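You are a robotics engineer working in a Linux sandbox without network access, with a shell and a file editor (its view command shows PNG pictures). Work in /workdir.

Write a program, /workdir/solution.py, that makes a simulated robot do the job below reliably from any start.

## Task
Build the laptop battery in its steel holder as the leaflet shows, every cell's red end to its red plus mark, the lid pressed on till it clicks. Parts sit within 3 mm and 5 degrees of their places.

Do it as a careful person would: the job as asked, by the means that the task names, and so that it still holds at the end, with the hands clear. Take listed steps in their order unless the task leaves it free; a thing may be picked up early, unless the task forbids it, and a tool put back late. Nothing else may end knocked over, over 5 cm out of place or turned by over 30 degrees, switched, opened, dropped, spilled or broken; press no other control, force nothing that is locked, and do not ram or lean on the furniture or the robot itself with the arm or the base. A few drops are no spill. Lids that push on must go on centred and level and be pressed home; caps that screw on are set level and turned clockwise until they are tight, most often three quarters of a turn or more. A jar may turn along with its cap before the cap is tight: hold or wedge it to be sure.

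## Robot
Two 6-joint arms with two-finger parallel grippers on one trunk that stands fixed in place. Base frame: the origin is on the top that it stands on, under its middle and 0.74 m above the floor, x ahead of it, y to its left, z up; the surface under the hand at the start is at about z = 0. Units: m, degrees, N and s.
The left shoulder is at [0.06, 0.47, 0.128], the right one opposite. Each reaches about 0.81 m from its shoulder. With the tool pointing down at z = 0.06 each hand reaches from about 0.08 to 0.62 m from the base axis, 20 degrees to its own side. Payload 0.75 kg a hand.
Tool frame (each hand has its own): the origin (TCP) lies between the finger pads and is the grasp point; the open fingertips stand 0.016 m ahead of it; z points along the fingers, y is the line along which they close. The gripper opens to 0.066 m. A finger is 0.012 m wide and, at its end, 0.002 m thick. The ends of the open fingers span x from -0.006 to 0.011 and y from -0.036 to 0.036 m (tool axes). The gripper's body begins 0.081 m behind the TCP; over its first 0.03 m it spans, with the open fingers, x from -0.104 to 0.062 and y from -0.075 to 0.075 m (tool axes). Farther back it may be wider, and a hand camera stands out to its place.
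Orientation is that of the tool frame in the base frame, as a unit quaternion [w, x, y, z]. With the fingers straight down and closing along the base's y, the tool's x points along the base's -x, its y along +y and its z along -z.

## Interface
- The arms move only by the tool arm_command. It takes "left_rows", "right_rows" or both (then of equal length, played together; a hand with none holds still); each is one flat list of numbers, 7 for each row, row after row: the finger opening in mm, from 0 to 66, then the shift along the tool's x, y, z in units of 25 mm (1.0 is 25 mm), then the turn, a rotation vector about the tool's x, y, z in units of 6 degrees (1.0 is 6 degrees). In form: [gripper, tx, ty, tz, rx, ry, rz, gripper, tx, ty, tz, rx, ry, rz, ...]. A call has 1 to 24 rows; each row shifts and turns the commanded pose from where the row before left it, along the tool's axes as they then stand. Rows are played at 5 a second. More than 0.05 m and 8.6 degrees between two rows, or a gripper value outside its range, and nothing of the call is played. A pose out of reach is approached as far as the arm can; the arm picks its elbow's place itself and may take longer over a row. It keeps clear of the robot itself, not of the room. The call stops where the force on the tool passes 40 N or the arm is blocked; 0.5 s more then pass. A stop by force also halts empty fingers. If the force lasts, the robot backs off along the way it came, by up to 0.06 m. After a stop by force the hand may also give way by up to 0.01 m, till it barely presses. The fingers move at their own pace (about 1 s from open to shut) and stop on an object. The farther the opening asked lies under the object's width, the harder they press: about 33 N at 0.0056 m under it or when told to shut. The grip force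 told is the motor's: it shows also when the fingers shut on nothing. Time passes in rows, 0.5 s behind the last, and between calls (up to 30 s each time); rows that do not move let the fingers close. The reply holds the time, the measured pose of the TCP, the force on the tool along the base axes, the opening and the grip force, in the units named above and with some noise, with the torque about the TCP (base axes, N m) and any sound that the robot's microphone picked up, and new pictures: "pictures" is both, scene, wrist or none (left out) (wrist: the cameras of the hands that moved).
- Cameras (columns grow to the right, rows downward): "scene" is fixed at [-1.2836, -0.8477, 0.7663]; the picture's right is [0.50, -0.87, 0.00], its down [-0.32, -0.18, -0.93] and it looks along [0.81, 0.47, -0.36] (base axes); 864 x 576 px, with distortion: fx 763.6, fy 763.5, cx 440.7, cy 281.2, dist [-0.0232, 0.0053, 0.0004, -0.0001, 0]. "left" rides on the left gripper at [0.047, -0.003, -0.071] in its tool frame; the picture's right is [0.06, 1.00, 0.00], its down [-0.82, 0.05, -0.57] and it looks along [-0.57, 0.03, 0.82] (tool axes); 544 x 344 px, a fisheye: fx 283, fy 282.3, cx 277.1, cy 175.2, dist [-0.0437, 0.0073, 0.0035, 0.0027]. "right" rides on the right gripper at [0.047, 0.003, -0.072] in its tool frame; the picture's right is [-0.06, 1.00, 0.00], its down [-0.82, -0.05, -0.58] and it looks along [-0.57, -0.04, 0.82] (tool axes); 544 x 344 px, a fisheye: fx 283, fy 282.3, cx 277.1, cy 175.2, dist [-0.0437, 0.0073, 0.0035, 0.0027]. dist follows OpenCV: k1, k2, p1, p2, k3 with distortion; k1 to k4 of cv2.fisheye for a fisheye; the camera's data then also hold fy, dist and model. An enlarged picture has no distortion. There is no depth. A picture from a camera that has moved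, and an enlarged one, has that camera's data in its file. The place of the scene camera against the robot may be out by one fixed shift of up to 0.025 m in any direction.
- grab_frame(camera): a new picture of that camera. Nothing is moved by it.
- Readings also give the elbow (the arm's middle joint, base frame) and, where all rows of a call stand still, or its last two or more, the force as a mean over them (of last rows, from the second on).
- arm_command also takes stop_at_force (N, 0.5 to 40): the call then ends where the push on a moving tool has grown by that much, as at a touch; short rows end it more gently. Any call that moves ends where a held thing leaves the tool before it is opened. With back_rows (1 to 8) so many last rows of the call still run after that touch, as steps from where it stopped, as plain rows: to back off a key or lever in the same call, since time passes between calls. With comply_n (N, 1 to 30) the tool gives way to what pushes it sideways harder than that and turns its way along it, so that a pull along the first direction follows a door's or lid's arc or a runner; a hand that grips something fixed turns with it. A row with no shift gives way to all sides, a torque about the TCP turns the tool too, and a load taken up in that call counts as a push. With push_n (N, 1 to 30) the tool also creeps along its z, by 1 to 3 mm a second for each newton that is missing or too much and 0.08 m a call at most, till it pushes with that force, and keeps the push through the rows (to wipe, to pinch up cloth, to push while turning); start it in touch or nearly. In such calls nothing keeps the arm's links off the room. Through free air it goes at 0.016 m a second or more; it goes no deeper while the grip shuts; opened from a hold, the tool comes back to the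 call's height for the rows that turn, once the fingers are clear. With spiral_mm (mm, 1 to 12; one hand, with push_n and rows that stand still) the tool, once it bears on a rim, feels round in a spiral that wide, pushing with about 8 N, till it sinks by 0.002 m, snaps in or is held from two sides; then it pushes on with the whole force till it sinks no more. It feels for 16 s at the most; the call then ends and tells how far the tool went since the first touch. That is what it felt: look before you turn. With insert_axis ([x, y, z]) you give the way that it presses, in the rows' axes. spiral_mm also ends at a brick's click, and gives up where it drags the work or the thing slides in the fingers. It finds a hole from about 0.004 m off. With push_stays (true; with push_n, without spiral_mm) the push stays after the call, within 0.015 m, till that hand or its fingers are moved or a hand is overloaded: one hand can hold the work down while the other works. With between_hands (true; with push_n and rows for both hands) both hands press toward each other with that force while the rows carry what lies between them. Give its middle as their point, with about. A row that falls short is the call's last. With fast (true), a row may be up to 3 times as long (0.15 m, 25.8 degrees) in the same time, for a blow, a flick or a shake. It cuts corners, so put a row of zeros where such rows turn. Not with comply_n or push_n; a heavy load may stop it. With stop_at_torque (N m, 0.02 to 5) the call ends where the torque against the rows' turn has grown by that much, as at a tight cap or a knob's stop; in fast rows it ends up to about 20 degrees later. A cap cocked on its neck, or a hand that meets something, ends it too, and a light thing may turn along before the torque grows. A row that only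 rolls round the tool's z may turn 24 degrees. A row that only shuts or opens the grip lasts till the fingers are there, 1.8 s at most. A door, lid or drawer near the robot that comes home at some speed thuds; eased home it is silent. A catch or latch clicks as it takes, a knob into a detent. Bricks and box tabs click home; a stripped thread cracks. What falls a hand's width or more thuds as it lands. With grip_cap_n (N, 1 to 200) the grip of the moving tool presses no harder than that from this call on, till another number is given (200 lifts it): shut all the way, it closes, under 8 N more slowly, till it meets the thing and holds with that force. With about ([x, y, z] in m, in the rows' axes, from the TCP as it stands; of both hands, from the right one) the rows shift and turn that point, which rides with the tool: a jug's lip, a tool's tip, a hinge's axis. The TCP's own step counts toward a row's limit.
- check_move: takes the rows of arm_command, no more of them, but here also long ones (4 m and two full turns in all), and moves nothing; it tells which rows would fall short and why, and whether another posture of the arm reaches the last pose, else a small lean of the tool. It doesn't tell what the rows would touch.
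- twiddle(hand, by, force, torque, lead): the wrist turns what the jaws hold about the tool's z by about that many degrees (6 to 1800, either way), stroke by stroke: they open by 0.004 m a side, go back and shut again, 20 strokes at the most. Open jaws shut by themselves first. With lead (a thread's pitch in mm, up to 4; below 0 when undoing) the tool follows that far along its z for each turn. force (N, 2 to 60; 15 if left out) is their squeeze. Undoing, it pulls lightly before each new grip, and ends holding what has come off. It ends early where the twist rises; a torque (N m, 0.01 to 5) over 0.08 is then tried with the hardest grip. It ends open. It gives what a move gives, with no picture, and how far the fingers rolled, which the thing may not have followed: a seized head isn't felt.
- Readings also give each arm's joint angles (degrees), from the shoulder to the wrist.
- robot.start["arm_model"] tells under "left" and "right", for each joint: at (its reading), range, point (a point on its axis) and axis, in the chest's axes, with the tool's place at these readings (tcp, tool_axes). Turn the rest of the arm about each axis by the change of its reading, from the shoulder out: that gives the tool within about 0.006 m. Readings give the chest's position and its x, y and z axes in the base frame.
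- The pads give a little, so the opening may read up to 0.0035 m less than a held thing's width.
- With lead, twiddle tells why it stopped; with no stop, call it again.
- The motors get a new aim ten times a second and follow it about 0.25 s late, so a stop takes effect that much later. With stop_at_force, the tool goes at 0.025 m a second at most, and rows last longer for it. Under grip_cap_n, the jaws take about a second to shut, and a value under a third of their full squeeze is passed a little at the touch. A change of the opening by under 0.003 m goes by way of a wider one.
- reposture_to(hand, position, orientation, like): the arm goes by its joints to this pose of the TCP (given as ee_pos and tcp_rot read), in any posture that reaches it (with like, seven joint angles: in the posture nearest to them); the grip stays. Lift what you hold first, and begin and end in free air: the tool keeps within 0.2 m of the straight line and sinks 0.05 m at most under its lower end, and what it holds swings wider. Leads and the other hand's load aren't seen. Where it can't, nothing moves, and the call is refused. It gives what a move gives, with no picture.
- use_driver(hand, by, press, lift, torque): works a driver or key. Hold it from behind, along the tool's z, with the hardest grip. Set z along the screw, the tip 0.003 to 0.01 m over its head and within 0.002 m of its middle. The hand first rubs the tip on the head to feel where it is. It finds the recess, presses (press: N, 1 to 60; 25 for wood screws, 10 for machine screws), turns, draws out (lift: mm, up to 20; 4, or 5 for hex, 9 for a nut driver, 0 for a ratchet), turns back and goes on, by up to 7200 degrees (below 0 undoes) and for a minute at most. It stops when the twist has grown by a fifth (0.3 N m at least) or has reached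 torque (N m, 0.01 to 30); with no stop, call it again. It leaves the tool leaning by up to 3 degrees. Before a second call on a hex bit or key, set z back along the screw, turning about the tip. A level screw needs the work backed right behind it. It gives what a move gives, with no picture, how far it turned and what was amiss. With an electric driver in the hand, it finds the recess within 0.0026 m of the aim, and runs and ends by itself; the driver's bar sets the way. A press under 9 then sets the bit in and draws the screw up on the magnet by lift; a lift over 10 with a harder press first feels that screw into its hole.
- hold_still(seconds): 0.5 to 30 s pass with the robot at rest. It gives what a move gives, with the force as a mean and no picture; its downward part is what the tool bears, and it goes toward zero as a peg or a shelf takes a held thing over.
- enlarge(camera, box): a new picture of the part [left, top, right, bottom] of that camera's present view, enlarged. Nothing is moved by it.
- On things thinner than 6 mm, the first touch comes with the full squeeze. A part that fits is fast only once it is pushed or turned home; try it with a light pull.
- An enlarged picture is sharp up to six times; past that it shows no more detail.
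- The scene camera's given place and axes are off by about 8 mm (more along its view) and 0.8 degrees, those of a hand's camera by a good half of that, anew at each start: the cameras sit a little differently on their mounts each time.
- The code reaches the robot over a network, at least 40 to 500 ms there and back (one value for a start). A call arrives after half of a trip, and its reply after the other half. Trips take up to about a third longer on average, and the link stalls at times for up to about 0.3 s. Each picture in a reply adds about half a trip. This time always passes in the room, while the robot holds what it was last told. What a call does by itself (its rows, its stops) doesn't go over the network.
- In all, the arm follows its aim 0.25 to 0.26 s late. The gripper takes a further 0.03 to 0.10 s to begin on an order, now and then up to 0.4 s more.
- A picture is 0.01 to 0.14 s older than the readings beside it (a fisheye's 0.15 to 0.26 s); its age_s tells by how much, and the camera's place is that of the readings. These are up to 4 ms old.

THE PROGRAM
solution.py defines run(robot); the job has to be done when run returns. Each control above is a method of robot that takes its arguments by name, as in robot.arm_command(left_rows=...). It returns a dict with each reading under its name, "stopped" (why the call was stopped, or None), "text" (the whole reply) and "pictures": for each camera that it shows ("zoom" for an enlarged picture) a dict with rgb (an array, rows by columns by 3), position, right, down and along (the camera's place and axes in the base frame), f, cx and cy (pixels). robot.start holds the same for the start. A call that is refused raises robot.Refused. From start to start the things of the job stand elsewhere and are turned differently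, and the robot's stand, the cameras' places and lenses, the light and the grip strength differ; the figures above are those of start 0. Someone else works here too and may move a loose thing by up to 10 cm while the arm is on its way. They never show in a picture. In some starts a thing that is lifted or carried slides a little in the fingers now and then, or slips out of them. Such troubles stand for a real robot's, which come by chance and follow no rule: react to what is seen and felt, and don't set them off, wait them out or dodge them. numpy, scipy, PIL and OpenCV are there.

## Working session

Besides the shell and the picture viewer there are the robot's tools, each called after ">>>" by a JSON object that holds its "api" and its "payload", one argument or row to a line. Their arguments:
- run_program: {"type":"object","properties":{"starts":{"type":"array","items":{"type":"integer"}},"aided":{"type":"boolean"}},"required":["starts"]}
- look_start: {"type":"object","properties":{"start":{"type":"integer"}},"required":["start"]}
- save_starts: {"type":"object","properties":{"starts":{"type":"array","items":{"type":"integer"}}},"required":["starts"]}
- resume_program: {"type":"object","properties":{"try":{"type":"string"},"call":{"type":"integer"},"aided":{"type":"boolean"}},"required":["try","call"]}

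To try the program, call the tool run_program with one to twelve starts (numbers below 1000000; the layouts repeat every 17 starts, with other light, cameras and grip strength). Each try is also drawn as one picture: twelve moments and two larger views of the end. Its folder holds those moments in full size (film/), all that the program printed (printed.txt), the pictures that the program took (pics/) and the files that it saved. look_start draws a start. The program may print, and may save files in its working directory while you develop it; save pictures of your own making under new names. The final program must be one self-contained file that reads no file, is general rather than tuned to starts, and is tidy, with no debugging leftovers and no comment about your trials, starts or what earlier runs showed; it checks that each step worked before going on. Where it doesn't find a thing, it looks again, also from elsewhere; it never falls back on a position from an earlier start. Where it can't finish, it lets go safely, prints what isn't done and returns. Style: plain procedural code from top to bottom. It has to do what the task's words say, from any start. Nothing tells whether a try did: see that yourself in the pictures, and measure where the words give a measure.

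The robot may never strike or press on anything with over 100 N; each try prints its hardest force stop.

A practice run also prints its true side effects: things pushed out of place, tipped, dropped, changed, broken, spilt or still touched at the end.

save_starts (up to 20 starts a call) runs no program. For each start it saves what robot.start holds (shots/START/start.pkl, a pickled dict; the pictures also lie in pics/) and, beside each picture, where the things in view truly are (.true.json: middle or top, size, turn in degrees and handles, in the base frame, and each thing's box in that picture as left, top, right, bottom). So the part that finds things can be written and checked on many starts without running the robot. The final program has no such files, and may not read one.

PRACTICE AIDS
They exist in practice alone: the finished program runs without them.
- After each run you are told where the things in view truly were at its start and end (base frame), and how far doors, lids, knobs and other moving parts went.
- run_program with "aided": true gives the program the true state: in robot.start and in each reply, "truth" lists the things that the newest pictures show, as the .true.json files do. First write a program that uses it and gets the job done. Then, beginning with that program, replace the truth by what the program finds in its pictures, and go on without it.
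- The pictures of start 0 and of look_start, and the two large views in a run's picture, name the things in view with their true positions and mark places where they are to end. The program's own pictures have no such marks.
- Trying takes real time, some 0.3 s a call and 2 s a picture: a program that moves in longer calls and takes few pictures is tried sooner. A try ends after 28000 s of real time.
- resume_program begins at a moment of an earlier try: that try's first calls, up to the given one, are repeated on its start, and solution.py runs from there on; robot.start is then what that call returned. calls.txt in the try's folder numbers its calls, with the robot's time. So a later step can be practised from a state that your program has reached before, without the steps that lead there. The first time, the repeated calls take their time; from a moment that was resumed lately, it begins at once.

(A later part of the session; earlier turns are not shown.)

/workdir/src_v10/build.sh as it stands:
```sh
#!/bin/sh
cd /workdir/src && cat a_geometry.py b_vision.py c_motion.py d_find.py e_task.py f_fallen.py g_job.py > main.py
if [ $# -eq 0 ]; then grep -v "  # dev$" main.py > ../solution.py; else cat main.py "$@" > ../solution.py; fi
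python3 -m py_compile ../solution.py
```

```bash
cd /workdir/src; cat d_find.py; cat z_dev.py
```

```text
# ---------------------------------------------------------------- finding things

SHOWN = 0.35  # the least score at which a thing counts as seen
# For each kind: the height of its tell-tale colours, those colours, the height of its origin and the least score in a map.
LOOKS = {"shell": (5, ("red", "black"), 0, 0.35), "lid": (10, ("black",), 0, 0.4), "rack": (5, ("tan",), 0, 0.35),
         "cell": (15, ("green", "red"), 14, 0.4)}


def new_arm(robot, side, built):
    """An arm's state. Each arm keeps its own map of the things; both share the list of parts that are built in."""
    sign = 1 if side == "left" else -1
    arm = {"robot": robot, "side": side, "sign": sign, "shoulder": np.array([60.0, 470 * sign, 128]), "reply": robot.start,
           "errors": np.zeros(6), "strain": np.zeros(6), "opening": 66, "held": None, "things": {}, "homes": {},
           "shell": SEATS["shell"], "built": built, "misses": [], "in_vain": 0, "fingers_found": False, "clicked": False}
    picture = robot.start["pictures"][side]
    camera = pose(*1000 * np.array(picture["position"]))
    camera[:3, :3] = Rotation.from_matrix(np.c_[picture["right"], picture["down"], picture["along"]]).as_matrix()
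    arm["eye"] = inv(read_pose(arm)) @ camera
    return arm


def look(arm, zoom=0, toward=None):
    """A view from the hand's camera; zoom adds an enlargement, that many pixels wide, round a point."""
    play(arm, rest(arm, 2), pictures="wrist")
    pictures, hand = [arm["reply"]["pictures"][arm["side"]]], hand_pose(arm)
    if zoom:
        middle = project(pictures[0], moved(inv(hand @ arm["eye"]), [toward]))[0]
        left, top = np.clip(middle - zoom / 2, 0, np.array(pictures[0]["rgb"].shape[1::-1]) - zoom).astype(int).tolist()
        pictures.append(arm["robot"].enlarge(camera=arm["side"], box=[left, top, left + zoom, top + zoom])["pictures"]["zoom"])
    return {"pictures": pictures, "hand": hand, "camera": hand @ arm["eye"], "joints": joints_at(arm, read_pose(arm)),
            "others": [(inv(arm["eye"]), fingers(arm["width"] if arm["held"] else arm["opening"])),
                       (inv(hand @ arm["eye"]) @ pose(pitch=-90), SHAPES["mast"])]}


def measure(view, things, names, doubt, *searches, riders=(), least=SHOWN):
    """Corrects the poses of the named things, as one rigid group, if the view shows them; tells how plainly it does.

    doubt and each search hold three shifts and three turns along the axes of the first thing.
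    Riders go along with the group and hide parts of it.
    """
    first, lens = things[names[0]], inv(view["camera"])
    model = [(inv(first) @ things[name], SHAPES[kind(name)]) for name in names]
    model += [(inv(first) @ things[name], hidden(name)) for name in riders]
    names = [*names, *riders]
    view = dict(view, others=view["others"] + [(lens @ things[name], SHAPES[kind(name)]) for name in things if name not in names])
    guess = np.eye(4)
    for spans in searches:
        guess = guess @ from_twist(scan(view, model, lens @ first @ guess, spans, norm((lens @ first)[:3, 3]) / 100))
    found = first @ from_twist(fit([view], model, lambda _, x: lens @ first @ from_twist(x), doubt, to_twist(guess), (5, 3, 3, 2)))
    score = shown(view, model, lens @ found)
    if score > least:
        things.update({name: found @ place for name, (place, _) in zip(names, model)})
    return score


def find_fingers(arm):
    """Corrects where the camera sits on the hand, from its view of the open fingers."""
    view = dict(look(arm, 250, moved(hand_pose(arm), (0, 0, 5))), others=[])
    model, frame = [(np.eye(4), fingertips(66))], inv(arm["eye"])
    guess = scan(view, model, frame, (16, 16, 18, 0, 0, 0), 1.3)
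    found = frame @ from_twist(fit([view], model, lambda _, x: frame @ from_twist(x), (8, 8, 8, 0.3, 0.3, 0.3), guess, (4, 3, 2)))
    if shown(view, model, found) > 0.8:
        arm["eye"], arm["fingers_found"] = inv(found), True


def find_holder(arm):
    """The holder's rough pose, and the views from above that it took to find it."""
    views = []
    travel(arm, pose(z=110) @ hub(arm))
    for x, y in ((160, 30), (115, 85), (230, 70), (160, -60)):
        go(arm, pose(x, y * arm["sign"], 180, -90 * arm["sign"], 15 + y / 10))
        views.append(look(arm))
        if arm["held"]:
            views[-1]["others"].append((inv(arm["eye"]) @ arm["grasp"], hidden(arm["held"])))
        score, holder = match(views, SHAPES["holder"], 14, ("blue", "yellow"), (150, 0), (170, 170), 1)[0]
        plain = measure(views[-1], {"holder": holder}, ["holder"], (10, 10, 10, 3, 3, 4), (12, 12, 0, 0, 0, 4))
        if score > (0.25 if plain > 0.85 else 0.6):
            return holder, views
    raise RuntimeError("the holder was not found")


def calibrate(arm):
    """Finds the holder, and the errors of the arm's joints from views of it."""
    holder, views = find_holder(arm)
    views = views[-1:]

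    def placed(view, x):
        camera = hand_at(arm, view["joints"] + x[:6]) @ pose(pitch=x[6], roll=x[7]) @ arm["eye"]
        return inv(camera) @ holder @ pose(x[8], x[9], 0, x[10])

    model, doubt = [(np.eye(4), SHAPES["holder"])], (0.7, 1, 1, 3, 2, 3, 0.4, 0.4, 30, 30, 6)
    x = fit(views, model, placed, doubt, np.r_[arm["errors"], np.zeros(5)], (14, 10, 6, 3))
    for spot in (pose(10, 0, 110), pose(20, 0, 45), pose(-45, 0, 55), pose(0, 0, 75, 60 * arm["sign"])):
        arm["errors"] = x[:6]
        go(arm, off_mast(holder @ pose(x[8], x[9]) @ facing(arm, holder) @ spot))
        if not arm["fingers_found"]:
            find_fingers(arm)
        views.append(look(arm))
        x = fit(views, model, placed, doubt, x, (24, 16, 10, 6, 3, 2))
        if min(shown(view, model, placed(view, x)) for view in views) < 0.6:
            raise RuntimeError("the holder is not where it was seen")
    if not arm["fingers_found"]:
        raise RuntimeError(f"the {arm['side']} camera does not show its fingers")
    arm["errors"], arm["eye"] = x[:6], pose(pitch=x[6], roll=x[7]) @ arm["eye"]
    arm["things"]["holder"] = holder @ pose(x[8], x[9], 0, x[10])


def survey(arm):
    """Views that cover the table on the arm's side, from other places after each search in vain."""
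    views, shift = [], (0, 35, -20)[arm["in_vain"] % 3]
    arm["opening"] = 66
    travel(arm, pose(z=110) @ hub(arm))
    for x, y in ((220, 250), (170, 330), (60, 270), (170, 130), (150, 30)):
        go(arm, pose(x + shift, y * arm["sign"], 200, -90 * arm["sign"], min(20, 10 + y / 10)))
        views.append(look(arm))
    return views


def gap_to(things, name, point):
    """The level way from a thing's outline to the point; zero if the point is over the thing."""
    local, body = moved(inv(things[name]), point), SHAPES[kind(name)][0]["points"]
    return things[name][:3, :3] @ ((local - np.clip(local, body.min(0), body.max(0))) * (1, 1, 0))


def confirm(views, things, wanted, spot):
    """The score and the pose of a thing near that spot, on the table or on top of something, in the view that shows most of it."""
    model = [(spot, SHAPES[wanted])]
    view = max(views, key=lambda view: len(outline(view["pictures"][0], inv(view["camera"]), model, view["others"])["points"]))
    sight, tries = view["camera"][:3, 3] - spot[:3, 3], []
    on_top = any(not gap_to(things, name, spot[:3, 3]).any() for name in ("holder", "lid") if name in things)
    for raised in (0,) if wanted == "rack" else (0, 10, 20)[on_top:]:
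        for yaw in (0, 180) if wanted in ("lid", "rack") else (0,):
            group = {wanted: pose(*sight * raised / sight[2]) @ spot @ pose(yaw=yaw)}
            if wanted == "rack":
                group["board"] = group["rack"] @ RACKED["board"]
            tilt = 0.5 + raised / 2
            score = measure(view, group, list(group), (8, 8, 3, 0.01 if wanted == "cell" else tilt, tilt, 4), (9, 9, 0, 0, 0, 4))
            tries.append((score - raised / 300, group[wanted]))
        if max(score for score, _ in tries) > 0.8:
            break
    return max(tries, key=lambda found: found[0])


def spot_things(arm, views, wanted):
    """The poses of the loose things of that kind that the views show, the plainest first."""
    height, tints, base, least = LOOKS[wanted]
    found = match(views, SHAPES[wanted], height, tints, (140, 170 * arm["sign"]), (320, 320), 9 if wanted == "cell" else 4)
    found = [confirm(views, arm["things"], wanted, pose(z=base) @ spot) for score, spot in found if score > least]
    spots = [seat_of(arm, name) for name in arm["built"] if kind(name) == wanted]
    count = len(spots)
    for score, spot in sorted(found, key=lambda found: -found[0]):
        on_holder = norm(gap_to(arm["things"], "holder", spot[:3, 3])) < 16
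        apart = all(norm(spot[:2, 3] - other[:2, 3]) > 14 for other in spots)
        if apart and score > (0.78 if wanted == "cell" and not on_holder else 0.62):
            spots.append(spot)
    return spots[count:]


def take_stock(arm):
    """Makes the arm's map of the loose things anew, and gives the views."""
    views, things = survey(arm), arm["things"]
    loose = [name for name in SEATS if name not in arm["built"]]
    for name in loose + ["rack"]:
        things.pop(name, None)
    for wanted in LOOKS:
        names = [name for name in loose + ["rack"] * ("board" in loose) if kind(name) == wanted]
        if names:
            things.update(zip(names, sorted(spot_things(arm, views, wanted)[:len(names)], key=lambda spot: -from_shoulder(arm, spot))))
    if "rack" in things:
        things.update({name: things["rack"] @ RACKED[name] for name in loose if name in RACKED})
    return views


def seat_of(arm, name):
    holder = arm["things"]["holder"]
    return holder @ SEATS[name] if name == "shell" else holder @ arm["shell"] @ SEATS[name]


def see_holder(arm, view, span=4):
    """Corrects the pose of the holder, and of the shell in its corners; tells whether the view shows them."""
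    built, holder = arm["built"], level(arm["things"]["holder"])
    things = dict(arm["things"], holder=holder)
    things.update({name: holder @ arm["shell"] @ (np.eye(4) if name == "shell" else SEATS[name]) for name in built})
    search = (span, span, 0, 0, 0, span / 6)
    score = measure(view, things, ["holder"] + built[:1], (4, 4, 1, 0.3, 0.3, 2), search, riders=built[1:], least=0.3)
    if score < (0.3 if is_near(holder, things["holder"], 3) else 0.55):
        return False
    if built:
        measure(view, things, ["holder"], (0.7, 0.7, 0.01, 0.01, 0.01, 0.3), riders=built)
        measure(view, things, ["shell"], (0.7, 0.7, 0.01, 0.01, 0.01, 0.3), riders=built[1:])
        arm["shell"] = inv(things["holder"]) @ things["shell"]
    arm["things"].update(things)
    return True


def view_holder(arm, x, zoom=0, toward=(0, 0, 0)):
    """A view of the holder with the open hand over its x; follows the holder if it has been moved."""
    arm["opening"] = 66
    for _ in range(3):
        holder = arm["things"]["holder"]
        travel(arm, off_mast(holder @ pose(x, 0, 56) @ facing(arm, holder)))
        view = look(arm, zoom, moved(holder, toward))
        if see_holder(arm, view, 14):
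            return view
        arm["things"]["holder"] = find_holder(arm)[0]
    raise RuntimeError("the holder is not where it was seen")




# ---- development only ----
import pickle as _pickle, re as _re, time as _time, traceback as _tb
np.set_printoptions(precision=2,suppress=True,linewidth=200)
_D={'n':0}
def _say(*a):
    if 'txt' in _D: print(_D['n'],*a,file=_D['txt'],flush=True)
def _strip(x):
    if isinstance(x,dict): return {k:_strip(v) for k,v in x.items() if k not in('rgb','robot')}
    if isinstance(x,(list,tuple)): return type(x)(_strip(v) for v in x)
    return x
def _put(x): _pickle.dump(_strip(x),_D['log']); _D['log'].flush()
class _Rec:
    def __init__(s,robot):
        s._r=robot; s.start=robot.start; s.Refused=robot.Refused; _put(('start',{},robot.start))
    def __getattr__(s,n):
        f=getattr(s._r,n)
        def call(**k):
            _D['n']+=1
            if _D['n']>_D.get('max',1900): raise ValueError('too long')
            try: r=f(**k)
            except s.Refused as e:
                _say('REFUSED',n,e); raise
            for c,p in r.get('pictures',{}).items(): p['file']='%03d_%s.png'%(_D['n'],c)
            x=[l for l in r['text'].split('\n') if not _re.match('left_|right_|chest|time_s|right joints allow|left joints allow|stops so far',l)]
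            if x and n not in('enlarge','grab_frame','check_move'): _say('TEXT',r['stopped'],' | '.join(x)[:400])
            if 'truth' in r: _D['truth']=r['truth']
            _put((n,k,r)); return r
        return call
def _wrap(name,after,before=None):
    f=globals()[name]
    def g(*a,**k):
        b=before(*a,**k) if before else None; t=_time.process_time(); out=f(*a,**k); after(out,b,_time.process_time()-t,*a,**k); return out
    globals()[name]=g
def _m(out,b,t,view,things,names,doubt,*spans,riders=(),least=0):
    _put(('measure',dict(n=_D['n'],view=view,things=b,names=list(names),doubt=doubt,spans=spans,riders=list(riders),after=dict(things)),out))
    _say('measure',names[0],len(names),'%.2f'%out,to_twist(inv(b[names[0]])@things[names[0]]).round(1),'%.1fs'%t)
def _note():
    if 'job' in _D: _put(('note',_D['job'],None))
def _state(about):
    T=_D.get('truth',[]); sh=[x for x in T if 'holder' in x['name']]; w=str(about).split()[0] if about else ''
    if not sh: return ''
    S=pose(*1000*np.array(sh[0]['centre']),sh[0]['yaw']); out=[]
    for x in T:
        p=moved(inv(S),1000*np.array(x['centre']))
        if w in x['name'] and about in SEATS and norm(p[:2]-SEATS[about][:2,3])<14: out.append('(%.0f,%.0f,z%.0f,t%d)'%(*(p[:2]-SEATS[about][:2,3]),1000*x['centre'][2],x['tilt']))
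    return ' '.join(out)
def _near(name,p): return [((1000*np.array(x['centre'])).round().tolist(),x['yaw'],x['tilt']) for x in _D.get('truth',[]) if name[-5:] in x['name'] and norm(1000*np.array(x['centre'])-p[:3,3])<40]
def _all(tag): _say(tag,' '.join(n[:2]+_state(n) for n in SEATS))
_print=print
def print(*a,**k):
    if 'file' in k: _print(*a,**k)
    else: _say('PRINT',*[round(x,2) if isinstance(x,float) else x for x in a],'|',_state(a[0] if a and isinstance(a[0],str) else '')); _D.get('loud') and _print(*a)
_run=run
def run(robot):
    _D['log']=open('log.pkl','wb'); _D['txt']=open('dev.txt','w')
    _wrap('measure',_m,lambda view,things,*a,**k:dict(things))
    _wrap('match',lambda out,b,t,views,shape,h,tints,*a:(_put(('match',dict(views=views,args=(h,tints)+a),out)),_say('match',tints,[(round(float(s),2),int(p[0,3]),int(p[1,3]),int(bearing(p[:,0]))) for s,p in out],'%.1fs'%t)))
    _wrap('calibrate',lambda out,b,t,arm:(_say('calibrate',arm['errors'],to_twist(arm['eye']@inv(b)),to_twist(arm['things']['holder']),'%.1fs'%t),_put(('arm',arm,None))),lambda arm:arm['eye'])
    _wrap('slide',lambda out,b,t,arm,way,*a:_say('slide',_D['n']-b[0],'steps',(hand_pose(arm)-b[1])[:3,3].round(1),reading(arm,'contact_force')),lambda arm,*a:(_D['n'],hand_pose(arm)))
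    _wrap('new_arm',lambda out,*a:(_D.setdefault('job',[]).append(out),_put(('arm',out,None))))
    _wrap('drag',lambda *a:None,lambda arm,*a:_say('PRINT drag',*a))
    _wrap('press_lid',lambda *a:None,lambda *a:_all('before press'))
    _wrap('set_upright',lambda *a:_all('upright'))
    _wrap('glide',lambda out,b,t,arm,goal,*a,**k:(_put(('glide',dict(arm=arm,goal=goal,n0=b,n=_D['n']),out)),_say('glide',_D['n']-b,'steps h=%.1f'%out,to_twist(inv(goal)@hand_pose(arm)).round(1),reading(arm,'contact_force'))),lambda *a,**k:_D['n'])
    _wrap('set_opening',lambda out,b,t,arm,*a,**k:_say('opening',a,1000*reading(arm,'opening'),reading(arm,'grip_force')))
    _wrap('pick',lambda *a,**k:None,lambda arm,name,g,roll:_say('== pick',name,arm['side'],'roll',roll,'d=%d'%from_shoulder(arm,arm['things'][name]),'t=',arm['reply']['time_s']))
    _wrap('examine',lambda out,b,t,arm,name,spot:(_put(('note',dict(examine=name,spot=spot,out=out,truth=_D.get('truth'),arm=arm,n=_D['n']),None)),_say('TRUE',_near(name,out[1]),'%.0fs'%t)))
    _wrap('hand_over',lambda *a:None,lambda *a:_say('PRINT hand_over'))
    _wrap('put_back',lambda *a:None,lambda *a:_say('PRINT put_back'))
    _wrap('lean_in',lambda out,b,t,arm,goal:_say('PRINT lean_in',arm['side'],reading(arm,'joint angles')[4:],to_twist(inv(arm['things']['holder'])@out).round(1),(arm['things']['holder']@inv(out)@hand_pose(arm)-hand_pose(arm))[:3,3].round(1)))
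    _wrap('shut_on',lambda *a:None,lambda arm,*a:hand_pose(arm)[2,3]>100 and [look(x,200,hand_pose(x)[:3,3]) for x in _D['job']])
    for _n in ('choose_grip','pick','bring','park','lower','inspect','straighten','right_board','back_off','take_stock','press_lid','retrieve','hand_over','grab','put_back'): _wrap(_n,lambda *a,**k:_note(),lambda *a,**k:_note())
    try: _run(_Rec(robot))
    except Exception: _say(_tb.format_exc()); _print('CRASH')
    _all('END')
```

```bash
cd /workdir/src; cat f_fallen.py; python3 - <<'E'
import cv2,numpy as np
n="271_right 299_right 310_right 331_left 362_right 372_right 404_right 424_right 431_left 443_left 453_left 456_left 460_left 468_left 483_right 485_right 508_right 510_right 546_right 556_right 568_left 570_left 622_left 624_left".split()
ims=[]
for k in n:
    im=cv2.imread(f'/workdir/runs/052_start124/pics/{k}.png'); im=cv2.resize(im,(408,258)); cv2.putText(im,k,(5,18),0,0.6,(0,255,255),2); ims.append(im)
cv2.imwrite('/workdir/pics/m1.png',np.vstack([np.hstack(ims[i:i+4]) for i in range(0,24,4)]))
E
```

```text
# ---------------------------------------------------------------- getting back a plate or the board that has fallen

# A fallen part's origin is at its middle, its x along it and its y toward its top edge. For each kind: its tint and
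# least score in a map; the rolls at which it may lie; its own frame in the fallen one; and the grips on it, each as the
# hand's x, the hand's yaw and the opening.
FALLEN = {
    "fallen_plate": {"tint": "pale", "least": 0.3, "rolls": (0, 45, -45),
                     "own": pose(y=-8.5, roll=-90) @ pose(yaw=-90), "grips": ((14, 0, 27), (-14, 0, 27), (0, 90, 48), (0, 0, 27))},
    "fallen_board": {"tint": "moss", "least": 0.02, "rolls": (0, 50, 90, 135, 180, 230, 310),
                     "own": pose(y=-8, roll=-90) @ pose(yaw=180), "grips": ((26, 0, 27), (-26, 0, 27), (47, 0, 27), (-47, 0, 27))},
}


def ground(things, points):
    """The height of the table, or of the known things on it, at each point."""
    scene = [(pose(z=-1e5) @ place, SHAPES[kind(name)]) for name, place in things.items()]
    ways = unit(np.c_[points[:, :2], np.full(len(points), -1e5)])
    return np.maximum(1e5 + cast(scene, ways)[0] * ways[:, 2], 0)


def handy(arm, frame):
    """The frame or its half turn, whichever keeps the broad side of the hand from the mast and the shoulder."""
    return frame @ pose(yaw=180 * (frame[0, 0] < 2 * frame[1, 0] * arm["sign"]))


def examine(arm, name, spot):
    """Looks closely for the fallen part, from both its sides; gives how plainly it shows, its pose and the views."""
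    arm["opening"], views, tries = 66, [], []
    for side in (-22, 22):
        travel(arm, handy(arm, level(spot, 70)) @ pose(15, side))
        views.append(look(arm, 150 * (name == "fallen_plate"), spot[:3, 3]))
    for z, yaw, roll in corners((6, 20), (0, 180) if name == "fallen_board" else (0,), FALLEN[name]["rolls"]):
        model, start = [(pose(yaw=yaw, roll=roll), SHAPES[name])], level(spot, z)
        guess = scan(views[0], model, inv(views[0]["camera"]) @ start, (14, 12, 0, 0, 0, 6), 1.5)
        found = start @ from_twist(fit(views, model, lambda view, x: inv(view["camera"]) @ start @ from_twist(x),
                                       (12, 12, 6, 15, 10, 8), guess, (6, 4, 3, 2)))
        tries.append((np.mean([shown(view, model, inv(view["camera"]) @ found) for view in views]), found @ model[0][0]))
    return *max(tries, key=lambda found: found[0]), views


def is_reversed(views, plate):
    """Whether the plate's steel strip, which lies nearer to its top edge, is on the other side than the pose has it."""
    points, unlike = moved(plate, corners(range(-13, 14), (-3.5, 0, 3.5), (1.8 * np.sign(plate[2, 2]),))), np.zeros(3)
    for view in views:
        picture = view["pictures"][-1]
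        colours = np.log(sample(picture["rgb"], project(picture, moved(inv(view["camera"]), points)).reshape(-1, 3, 2)) + 8)
        change = gaussian_filter1d(colours - colours[:, 1:2], 2, axis=0)
        unlike += np.hypot(change.mean(2) / 3, change[..., 2] - change[..., 0]).mean(0)
    print("strip", unlike)  # dev
    return unlike[0] < unlike[2]


def find_fallen(arms, name):
    """The pose of the fallen part for the first arm of the list, which is the one that found it; None if neither does."""
    for arm in list(arms):
        make_room(arms, arm)
        view_holder(arm, 0)
        views = take_stock(arm)
        # The bright parts of these things would pass for a plate.
        bright = [other for other in ("holder", "shell", "lid") if other in arm["things"] and name == "fallen_plate"]
        for view in views:
            view["others"] += [(inv(view["camera"]) @ arm["things"][other], SHAPES[other]) for other in bright]
        for score, spot in match(views, SHAPES[name], 10, (FALLEN[name]["tint"],), (102, 130 * arm["sign"]), (153, 250), 3):
            if score > FALLEN[name]["least"] and norm(spot[:2, 3]) > 85 and from_shoulder(arm, spot) > 150:
                score, spot, close = examine(arm, name, spot)
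                print(name, score, to_twist(level(spot, spot[2, 3])).round(), spot[2, :3])  # dev
                if score > 0.6:
                    return spot @ pose(yaw=180 * (name == "fallen_plate" and is_reversed(close, spot)))
        arm["in_vain"] += 1
    return None


def grab(arm, name, spot, misses):
    """Lifts the fallen part with the grip that the other things hinder least, or a worse one after misses, if it can."""
    grips, others = [], arm["things"]
    for x, yaw, opening in FALLEN[name]["grips"]:
        hand = handy(arm, put_at(level(spot), moved(spot, (x, 0, 0))) @ pose(yaw=yaw))
        under = ground(others, moved(hand, corners((-5, 0, 5), np.outer((-1, 1), opening / 2 + np.array([-3, 0, 3])).ravel(), (0,))))
        grips.append((max(under.max() - hand[2, 3], 0) // 1.5, hand, opening))
    _, hand, arm["opening"] = sorted(grips, key=lambda grip: grip[0])[misses % len(grips)]
    travel(arm, pose(z=30) @ hand)
    glide(arm, hand, force=2.5, beyond=4.5)
    ease(arm, -1.5)
    grasp = inv(hand_pose(arm)) @ spot
    if not shut_on(arm, name, put_at(grasp, grasp[:3, 3] * (1, 0, 1))):
        arm["width"] = 1000 * reading(arm, "opening") + 0.9
        alone = ground(others, moved(hand_pose(arm), corners((-7, 0, 7), range(-9, 10), (0,)))).max() < hand_pose(arm)[2, 3] + 3
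        if arm["width"] < 1.2 or not (alone or arm["width"] > 12 or abs(spot[2, 1]) > 0.5 and arm["width"] < 4.5):
            let_go(arm)
            return
    rise(arm, 20)


def lean_in(arm, goal):
    """Leans the hand in over the holder, and gives the holder's pose as the arm sees it from there."""
    travel(arm, upright_at_hub(arm, goal))
    go(arm, goal)
    seen = {name: arm["things"][name] for name in ("holder", "shell")}
    measure(look(arm), seen, list(seen), (6, 6, 6, 1, 1, 1), (12, 12, 12, 0, 0, 0))
    return seen["holder"]


def hand_over(arms, name):
    """Holds the fallen part out, for the other hand to take by its top edge; the board's top edge is told by its width."""
    giver, taker = arms
    for _ in range(2):
        make_room(arms, taker)
        view_holder(taker, 0)
        make_room(arms, giver)
        offer = pose(np.clip(taker["things"]["holder"][0, 3], 150, 190), 0, 180, -90 * giver["sign"], -49)
        holder = lean_in(giver, offer @ pose(yaw=-90 * np.sign(giver["grasp"][1, 1])))
        held = inv(holder) @ hand_pose(giver) @ giver["grasp"]
        part, given_at = held @ FALLEN[giver["held"]]["own"], inv(giver["grasp"])[0, 3]
        part = part @ pose(yaw=180 * (kind(name) == "plate" and part[0, 0] < 0))
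        aside = -np.sign(given_at) * max(21 - abs(given_at), 0) * held[:3, 0]
        grip = pose(*aside @ part[:3, :3]) @ usual_grip(taker, name)
        arms.reverse()
        taker["opening"] = 22
        # Square to each other, the two hands would touch.
        aim = min((part @ grip @ pose(roll=roll) for roll in (-8, 8)), key=lambda hand: hand[2, 2])
        goal = lean_in(taker, taker["things"]["holder"] @ aim @ pose(z=35)) @ aim
        height = glide(taker, goal, goal[:3, 2], force=3)
        ease(taker)
        with suppress(RuntimeError):  # the part may leave the giver's fingers by itself
            set_opening(taker, 0)
        if 1000 * reading(taker, "opening") > GRIPS[kind(name)]["width"] - 2.4:
            set_opening(giver, 26)
            giver["held"], taker["things"][name] = None, goal @ inv(grip)
            shut_on(taker, name, inv(grip) @ pose(z=-height))
            park(giver)
            return
        set_opening(taker, 22)
        giver["grasp"] = giver["grasp"] @ pose(yaw=180 * (name == "board"))
        park(taker)
    raise RuntimeError(f"{name} was not passed on")


def retrieve(arms, name):
    """Finds a plate or the board that has slipped out of the fingers; one that does not stand is brought upright into a hand."""
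    fallen, misses = "fallen_" + kind(name), 0
    for _ in range(7):
        for arm in [arm for arm in arms if arm["held"]]:
            make_room(arms, arm)
            put_back(arm)
        spot = find_fallen(arms, fallen)
        arm = arms[0]
        for other in arms:
            other["things"] = {key: place for key, place in other["things"].items() if key not in (name, fallen)}
        if spot is None:
            with suppress(RuntimeError):  # if it is not in its seat, it may still be in its rack
                inspect(arm, name)
            return
        if name == "board" and spot[2, 1] > 0.75:
            arm["things"][name] = put_at(level(spot @ FALLEN[fallen]["own"]), moved(spot, (0, 5, 2.4))) @ pose(0, -2.4, -13)
            return
        grab(arm, fallen, spot, misses)
        misses = 0 if arm["held"] else misses + 1
        if arm["held"] and arm["width"] == GRIPS[fallen]["width"] and abs(spot[2, 2]) > 0.95 and abs(arm["grasp"][0, 3]) > 10:
            hand_over(arms, name)
            return
    raise RuntimeError(f"{name} has fallen and could not be taken up")
```

View /workdir/pics/m1.png

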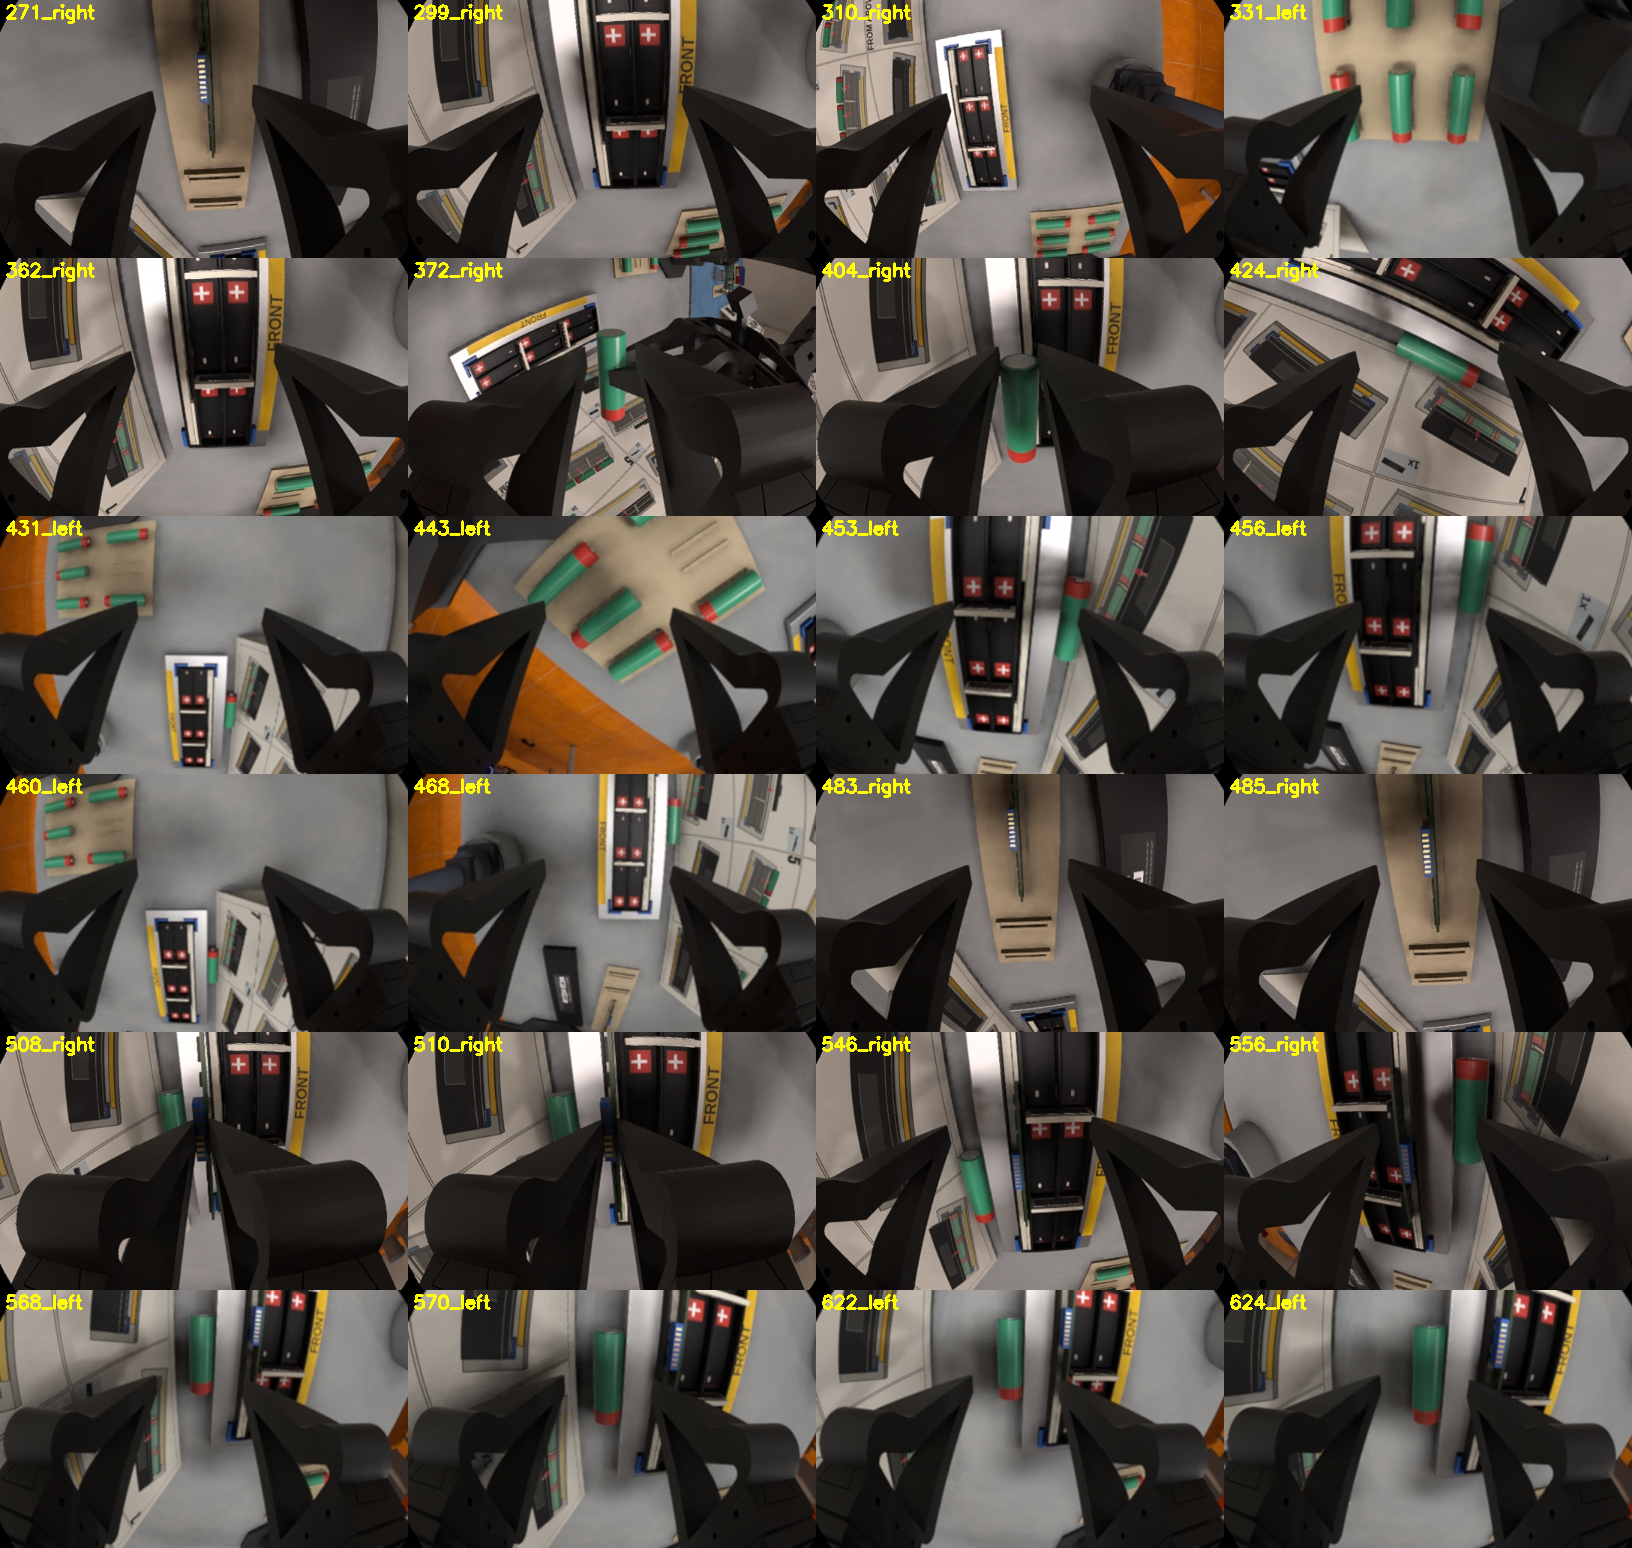

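```bash
cd /workdir; cp -r src src_v11; cd src; cat mk.py ed.py sm.py; cat b_vision.py | sed -n 1,216p | grep -n "^def \|\"\"\"" ; ./build.sh z_dev.py
```

```text
# usage: mk.py RUN CALL exp.py  -> dev solution with the state at that call embedded as ARMS, THINGS
from v import *
import base64, subprocess
L=load(sys.argv[1]); n=int(sys.argv[2]); arms={}; things={}; c=-1; job=None
for t,k,r in L:
    if t=='arm': arms[k['side']]=k
    elif t=='glide': arms[k['arm']['side']]=k['arm']; last=k['arm']['side']
    elif t=='measure': things=k['after']
    elif t=='note': job=k; last=None
    elif t!='match':
        c+=1
        if c>n: break
def plain(x):
    if isinstance(x,np.ndarray): return 'np.array(%r)'%x.tolist()
    if isinstance(x,dict): return '{'+','.join('%r:%s'%(k,plain(v)) for k,v in x.items() if k!='reply')+'}'
    if isinstance(x,list): return '['+','.join(map(plain,x))+']'
    if isinstance(x,np.generic): return repr(x.item())
    return repr(x)
open('_state.py','w').write('\nARMS=%s\nTHINGS=%s\nJOB=%s\nLAST=%r\n'%(plain(arms),plain(things),plain(job),last)+'''
def _arms(robot):
    for a in ARMS.values(): a.update(robot=robot,reply=robot.start); _put(('arm',a,None))
    return ARMS
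def _job(robot):
    built=JOB[0]['built']; _D['job']=JOB
    for a in JOB:
        if a['side']==LAST: a.update(ARMS[LAST])
        a.update(robot=robot,reply=robot.start,built=built); _put(('arm',a,None))
    JOB.sort(key=lambda a:hand_pose(a)[2,3])
    return JOB
def _all(tag): _say(tag,' '.join(n[:2]+_state(n) for n in SEATS))
def _truth(arm,name):
    return [((1000*np.array(x['centre'])).round().tolist(),x['yaw'],x['tilt']) for x in arm['reply'].get('truth',[]) if name in x['name']]
''')
subprocess.run(['./build.sh','z_dev.py','_state.py']+sys.argv[3:])
import re
def sub(f,a,b):
    s=open(f).read(); assert s.count(a)==1,(f,a,s.count(a)); open(f,'w').write(s.replace(a,b))
def fn(f,name,b):
    s=open(f).read(); m=re.search(r'^def %s\(.*?(?=^def |^# ---|^[A-Z]+ = |\Z)'%name,s,re.S|re.M); open(f,'w').write(s[:m.start()]+(b.strip('\n')+'\n\n\n' if b else '')+s[m.end():])
import sys,glob,re
for d in sorted(glob.glob('/workdir/runs/%03d_*'%int(sys.argv[1])),key=lambda d:int(d.split('start')[1])):
    L=open(d+'/dev.txt').read().split('\n'); out=[]; last=None; part=''; picks={}
    for l in L:
        m=re.match(r'(\d+) == pick (.*) (left|right)',l)
        if m: part=m[2]; picks[part]=picks.get(part,0)+1
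        m=re.match(r'(\d+) PRINT (trouble|Trouble:|Stopped|The \w+ hand) (.*) \|',l)
        if m:
            if m[3]==last: out[-1]+='*'
            else: out.append('%s[%s]%s'%(m[1],part,m[3][:38]))
            last=m[3]
        if 'Traceback' in l: out.append('CRASH')
    def tl(tag):
        x=[l for l in L if re.match(r'\d+ '+tag,l)]
        return ''.join(re.findall(r'(?:pl|bo)\([^)]*,t(\d+)\)',x[-1]) and [t+',' for t in re.findall(r'(?:pl|bo)\([^)]*,t(\d+)\)',x[-1])]) if x else '-'
    ok=any('lid has clicked' in l for l in L)
    print(d.split('start')[1],'DONE' if ok else 'FAIL','tilts',tl('upright'),tl('before press'),tl('END'),'repicks',{k:v for k,v in picks.items() if v>1},'|','; '.join(out))
3:def project(picture, points):
12:def rays(picture, pixels):
22:def sample(image, pixels):
27:def in_picture(picture, pixels):
31:def cast(scene, directions):
32:    """Distance and tint of what each ray meets first; the scene lists (pose before the camera, shape)."""
48:def outline(picture, frame, model, others):
49:    """Points of the model's visible colour borders, with their inward direction in the picture and their contrast.
52:    """
83:def find_edges(border, reach):
84:    """Adds where the picture shows each point of the border, within reach pixels, and how clearly."""
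99:def fit(views, model, placed, doubt, guess, reaches):
100:    """Finds the numbers x for which the model, at placed(view, x) before the camera, lies on the pictures' edges.
103:    """
122:def misfit(borders, placed, x):
127:def contrast_at(border, pixels):
128:    """How plainly, from -1 to 1, the picture shows each point of the border at those pixels."""
134:def shown(view, model, frame):
135:    """How plainly, up to 1, the view shows the borders of all the model's tints at that pose before the camera."""
146:def scan(view, model, frame, spans, step):
147:    """The twist, on a grid of that step within the spans, at which the model's outline shows the most contrast."""
166:def tint_masks(rgb):
167:    """The pixels of each tint, judged against the grey of the table."""
182:def match(views, shape, height, tints, middle, spans, count):
183:    """The likeliest level poses of a shape, as (score, pose), in a map of the table made from the views."""
```

>>> {"api": "run_program", "payload": {
  "starts": [124],
  "aided": true
}}

```text
start 124: the program ran to its end; ended at 1487 s after 1059 calls; force stops 0; side effects: none; picture: runs/053_start124/film.png
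truly, at the start (base frame, m): steel battery holder middle [0.129, 0.031, 0.009], turned -89.0 degrees; lower battery shell middle [0.002, -0.3, 0.006], turned -89.0 degrees; contact plate middle [0.225, -0.195, 0.014], turned -99.0 degrees; contact plate middle [0.218, -0.235, 0.014], turned -99.0 degrees; protection board middle [0.207, -0.322, 0.013], turned -99.0 degrees; lithium cell middle [0.002, 0.343, 0.014], turned 1.0 degrees; lithium cell middle [0.003, 0.293, 0.014], turned -179.0 degrees; lithium cell middle [0.004, 0.243, 0.014], turned 1.0 degrees; lithium cell middle [0.102, 0.345, 0.014], turned 1.0 degrees; lithium cell middle [0.103, 0.295, 0.014], turned 1.0 degrees; lithium cell middle [0.104, 0.245, 0.014], turned -179.0 degrees; battery lid middle [0.112, -0.256, 0.007], turned -89.0 degrees; slotted parts rack middle [0.211, -0.282, 0.007], turned -99.0 degrees; cell rack middle [0.053, 0.294, 0.004], turned -89.0 degrees
truly, at the end (base frame, m): steel battery holder middle [0.129, 0.031, 0.009], turned -89.0 degrees; lower battery shell middle [0.129, 0.031, 0.018], turned -88.0 degrees; contact plate middle [0.123, 0.067, 0.022], turned -88.0 degrees; contact plate middle [0.126, -0.005, 0.022], turned -88.0 degrees; protection board middle [0.151, 0.031, 0.022], turned -88.0 degrees; lithium cell middle [0.114, 0.031, 0.023], turned -88.0 degrees; lithium cell middle [0.134, 0.103, 0.023], turned -88.0 degrees; lithium cell middle [0.137, -0.041, 0.023], turned -88.0 degrees; lithium cell middle [0.111, 0.103, 0.023], turned -88.0 degrees; lithium cell middle [0.116, -0.041, 0.023], turned -88.0 degrees; lithium cell middle [0.135, 0.031, 0.023], turned -88.0 degrees; battery lid middle [0.129, 0.031, 0.028], turned -88.0 degrees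; slotted parts rack middle [0.207, -0.289, 0.007], turned -99.0 degrees; cell rack middle [0.055, 0.261, 0.004], turned -89.0 degrees; leaflet middle [0.381, -0.01, 0.133], turned -87.0 degrees
```

```bash
cd /workdir/src; cp clean_A.py ../solution.py; cat v.py; sed -n 134,145p b_vision.py; ls -d ../runs/049* ../runs/050*; ls ../runs | cut -c1-3 | uniq | tr '\n' ' '; cat e19.py
```

```text
import os; os.environ['OMP_NUM_THREADS']=os.environ['OPENBLAS_NUM_THREADS']='1'
from main import *
import main, pickle, sys, glob
np.set_printoptions(precision=2,suppress=True,linewidth=200)
def rundir(run):
    a,b=run.split(':'); return f'/workdir/runs/{int(a):03d}_start{b}'
def load(run):
    out=[]
    with open(rundir(run)+'/log.pkl','rb') as f:
        while True:
            try: out.append(pickle.load(f))
            except (EOFError,pickle.UnpicklingError): break
    files=sorted((os.path.basename(f) for f in glob.glob(rundir(run)+'/pics/*.png')),key=lambda f:int(f.split('_')[0]))
    mine=[p['file'] for t,k,r in calls(out)[1:] for p in r.get('pictures',{}).values()]
    FILES[run]={}
    for cam in ('left','right','zoom','scene'):
        m=[f for f in mine if cam in f]; g=[f for f in files if cam in f]
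        FILES[run].update(zip(m,g[len(g)-len(m):]))
    return out
FILES={}
def calls(L): return [l for l in L if l[0] not in('measure','match','arm','glide','note')]
def fill(run,view):
    for p in view['pictures']: p['rgb']=cv2.imread(rundir(run)+'/pics/'+FILES[run][p['file']])[...,::-1].copy()
    return view
def sheet(ims,cols,out='m1.png',scale=1):
    w=max(i.shape[1] for i in ims); rows=[]
    for k in range(0,len(ims),cols):
        g=ims[k:k+cols]; W=np.zeros((max(i.shape[0] for i in g),w*cols,3),np.uint8)
        for j,i in enumerate(g): W[:i.shape[0],j*w:j*w+i.shape[1]]=i
        rows.append(W)
    W=np.vstack(rows)
    if scale!=1: W=cv2.resize(W,None,fx=scale,fy=scale,interpolation=cv2.INTER_AREA if scale<1 else cv2.INTER_CUBIC)
    cv2.imwrite('/workdir/pics/'+out,W[...,::-1])
def bright(rgb,label):
    im=np.ascontiguousarray((255*(rgb/255)**.65).astype(np.uint8)); cv2.putText(im,label,(3,14),0,.5,(255,255,0),1,cv2.LINE_AA); return im
def overlay(im,p,view,things,names):
    lens=inv(view['camera']); others=view['others']+[(lens@things[n],SHAPES[kind(n)]) for n in things if n not in names]
    b=outline(p,lens,[(things[n],SHAPES[kind(n)]) for n in names],others)
    if len(b['points'])<2: return
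    find_edges(b,4); ok=(b['clear']>.2)&(norm(b['edges']-b['pixels'],axis=1)<1.6)
    for q,o in zip(b['pixels'],ok): cv2.circle(im,tuple(np.round(q*16).astype(int)),12,(0,255,0) if o else (255,0,255),-1,cv2.LINE_AA,4)
def images(run,ns,L=None):
    L=L or load(run); ims=[]
    for n in ns:
        for f in sorted(f for f in FILES[run] if f.startswith(f'{n:03d}_')):
            im=bright(cv2.imread(rundir(run)+'/pics/'+FILES[run][f])[...,::-1],f'{run} {n}'); done=set()
            for t,k,r in L[::-1]:
                if t=='measure':
                    for p in k['view']['pictures']:
                        if p['file']==os.path.basename(f) and not set(k['names'])<=done:
                            if not done: things=k['after']
                            fill(run,k['view']); overlay(im,p,k['view'],things,[m for m in k['names'] if m not in done and m in things]); done|=set(k['names'])
            ims.append(im)
    return ims
if __name__=='__main__':
    ims=[]
    for a in sys.argv[1:]:
        if ':' in a: run=a; L=load(run)
        elif '-' in a: ims+=images(run,range(int(a.split('-')[0]),int(a.split('-')[1])+1),L)
        else: ims+=images(run,[int(a)],L)
    ims.sort(key=lambda i:i.shape[0]); sheet(ims,min(3,len(ims)))
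def shown(view, model, frame):
    """How plainly, up to 1, the view shows the borders of all the model's tints at that pose before the camera."""
    borders = [outline(picture, frame, model, view["others"]) for picture in view["pictures"]]
    borders = [dict(border, plain=contrast_at(border, border["pixels"][None])[0]) for border in borders if len(border["points"]) > 5]
    if not borders:
        return 0.0
    plain, worth, tints = (np.concatenate([border[key] for border in borders]) for key in ("plain", "worth", "tints"))
    names, counts = np.unique(tints, return_counts=True)
    scores = [max(0.03, np.average(plain[tints == name], weights=worth[tints == name])) for name in names]
    return np.exp(np.average(np.log(scores), weights=np.minimum(counts, 10) * ~np.isin(names, FAINT) + 1e-6))


../runs/049_start100
../runs/049_start101
../runs/049_start102
../runs/049_start103
../runs/049_start104
../runs/049_start105
../runs/049_start106
../runs/049_start107
../runs/049_start96
../runs/049_start97
../runs/049_start98
../runs/049_start99
../runs/050_start97
002 003 004 005 006 007 008 009 010 011 012 013 014 015 016 017 018 019 020 021 022 023 024 025 026 027 028 029 030 031 032 033 034 035 036 037 038 039 040 041 042 043 044 045 046 047 048 049 050 051 052 053 _D['max']=1800
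def _drop(arm,name,rng):
    u=rng.random(); goals=route(arm,over_seat(arm,48))
    rows=rows_through(arm,goals); k=rng.integers(1,len(rows))
    play(arm,rows[:k])
    _say('PRINT induced drop',name,k,len(rows),hand_pose(arm)[:3,3]); set_opening(arm,min(66,arm['width']+12)); arm['held']=None
    raise RuntimeError('induced')
_job_run=_run
def _run(robot):
    global bring, lower, build_in
    rng=np.random.default_rng(SEED+int(1e7*robot.start['left_ee_pos'][0])+int(robot.start['pictures']['left']['rgb'].sum()))
    todo={rng.choice(DROPS)}; old=bring; oldl=lower; oldb=build_in
    _say('PRINT plan',todo)
    def bring(arm):
        if arm['held'] in todo: todo.remove(arm['held']); _drop(arm,arm['held'],rng)
        old(arm)
    def lower(arm,slack):
        if 'skew '+arm['held'] in todo:
            todo.clear(); go(arm,over_seat(arm,27)); y=rng.choice([-4,4]); _say('PRINT induced skew',y)
            glide(arm,over_seat(arm,0)@pose(y),mouth=10,force=3); return True
        return oldl(arm,slack)
    def build_in(arms,name):
        if todo&{'mast','far'}:
            mast='mast' in todo; todo.clear(); turn=pose(yaw=180*(arms[0]['things']['holder'][0,1]<0)); cs=[a['sign'] for a in arms if 'cell 1' in a['things']][0]
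            for i in range(10):
                h=arms[0]['things']['holder']@turn
                if (abs(inv(h)[1,3])<100 and i%2==0) if mast else h[1,3]*cs<-50: break
                end=(-1)**i if mast else cs
                make_room(arms,min(arms,key=lambda arm:arm['sign']*end)); view_holder(arms[0],60*end)
                tow(arms[0],arms[0]['things']['holder']@turn,end,(0,-1,0) if mast else (97*end,30.6,0)); view_holder(arms[0],60*end); _say('PRINT induced push',to_twist(arms[0]['things']['holder']).round())
        return oldb(arms,name)
    _job_run(robot)
```

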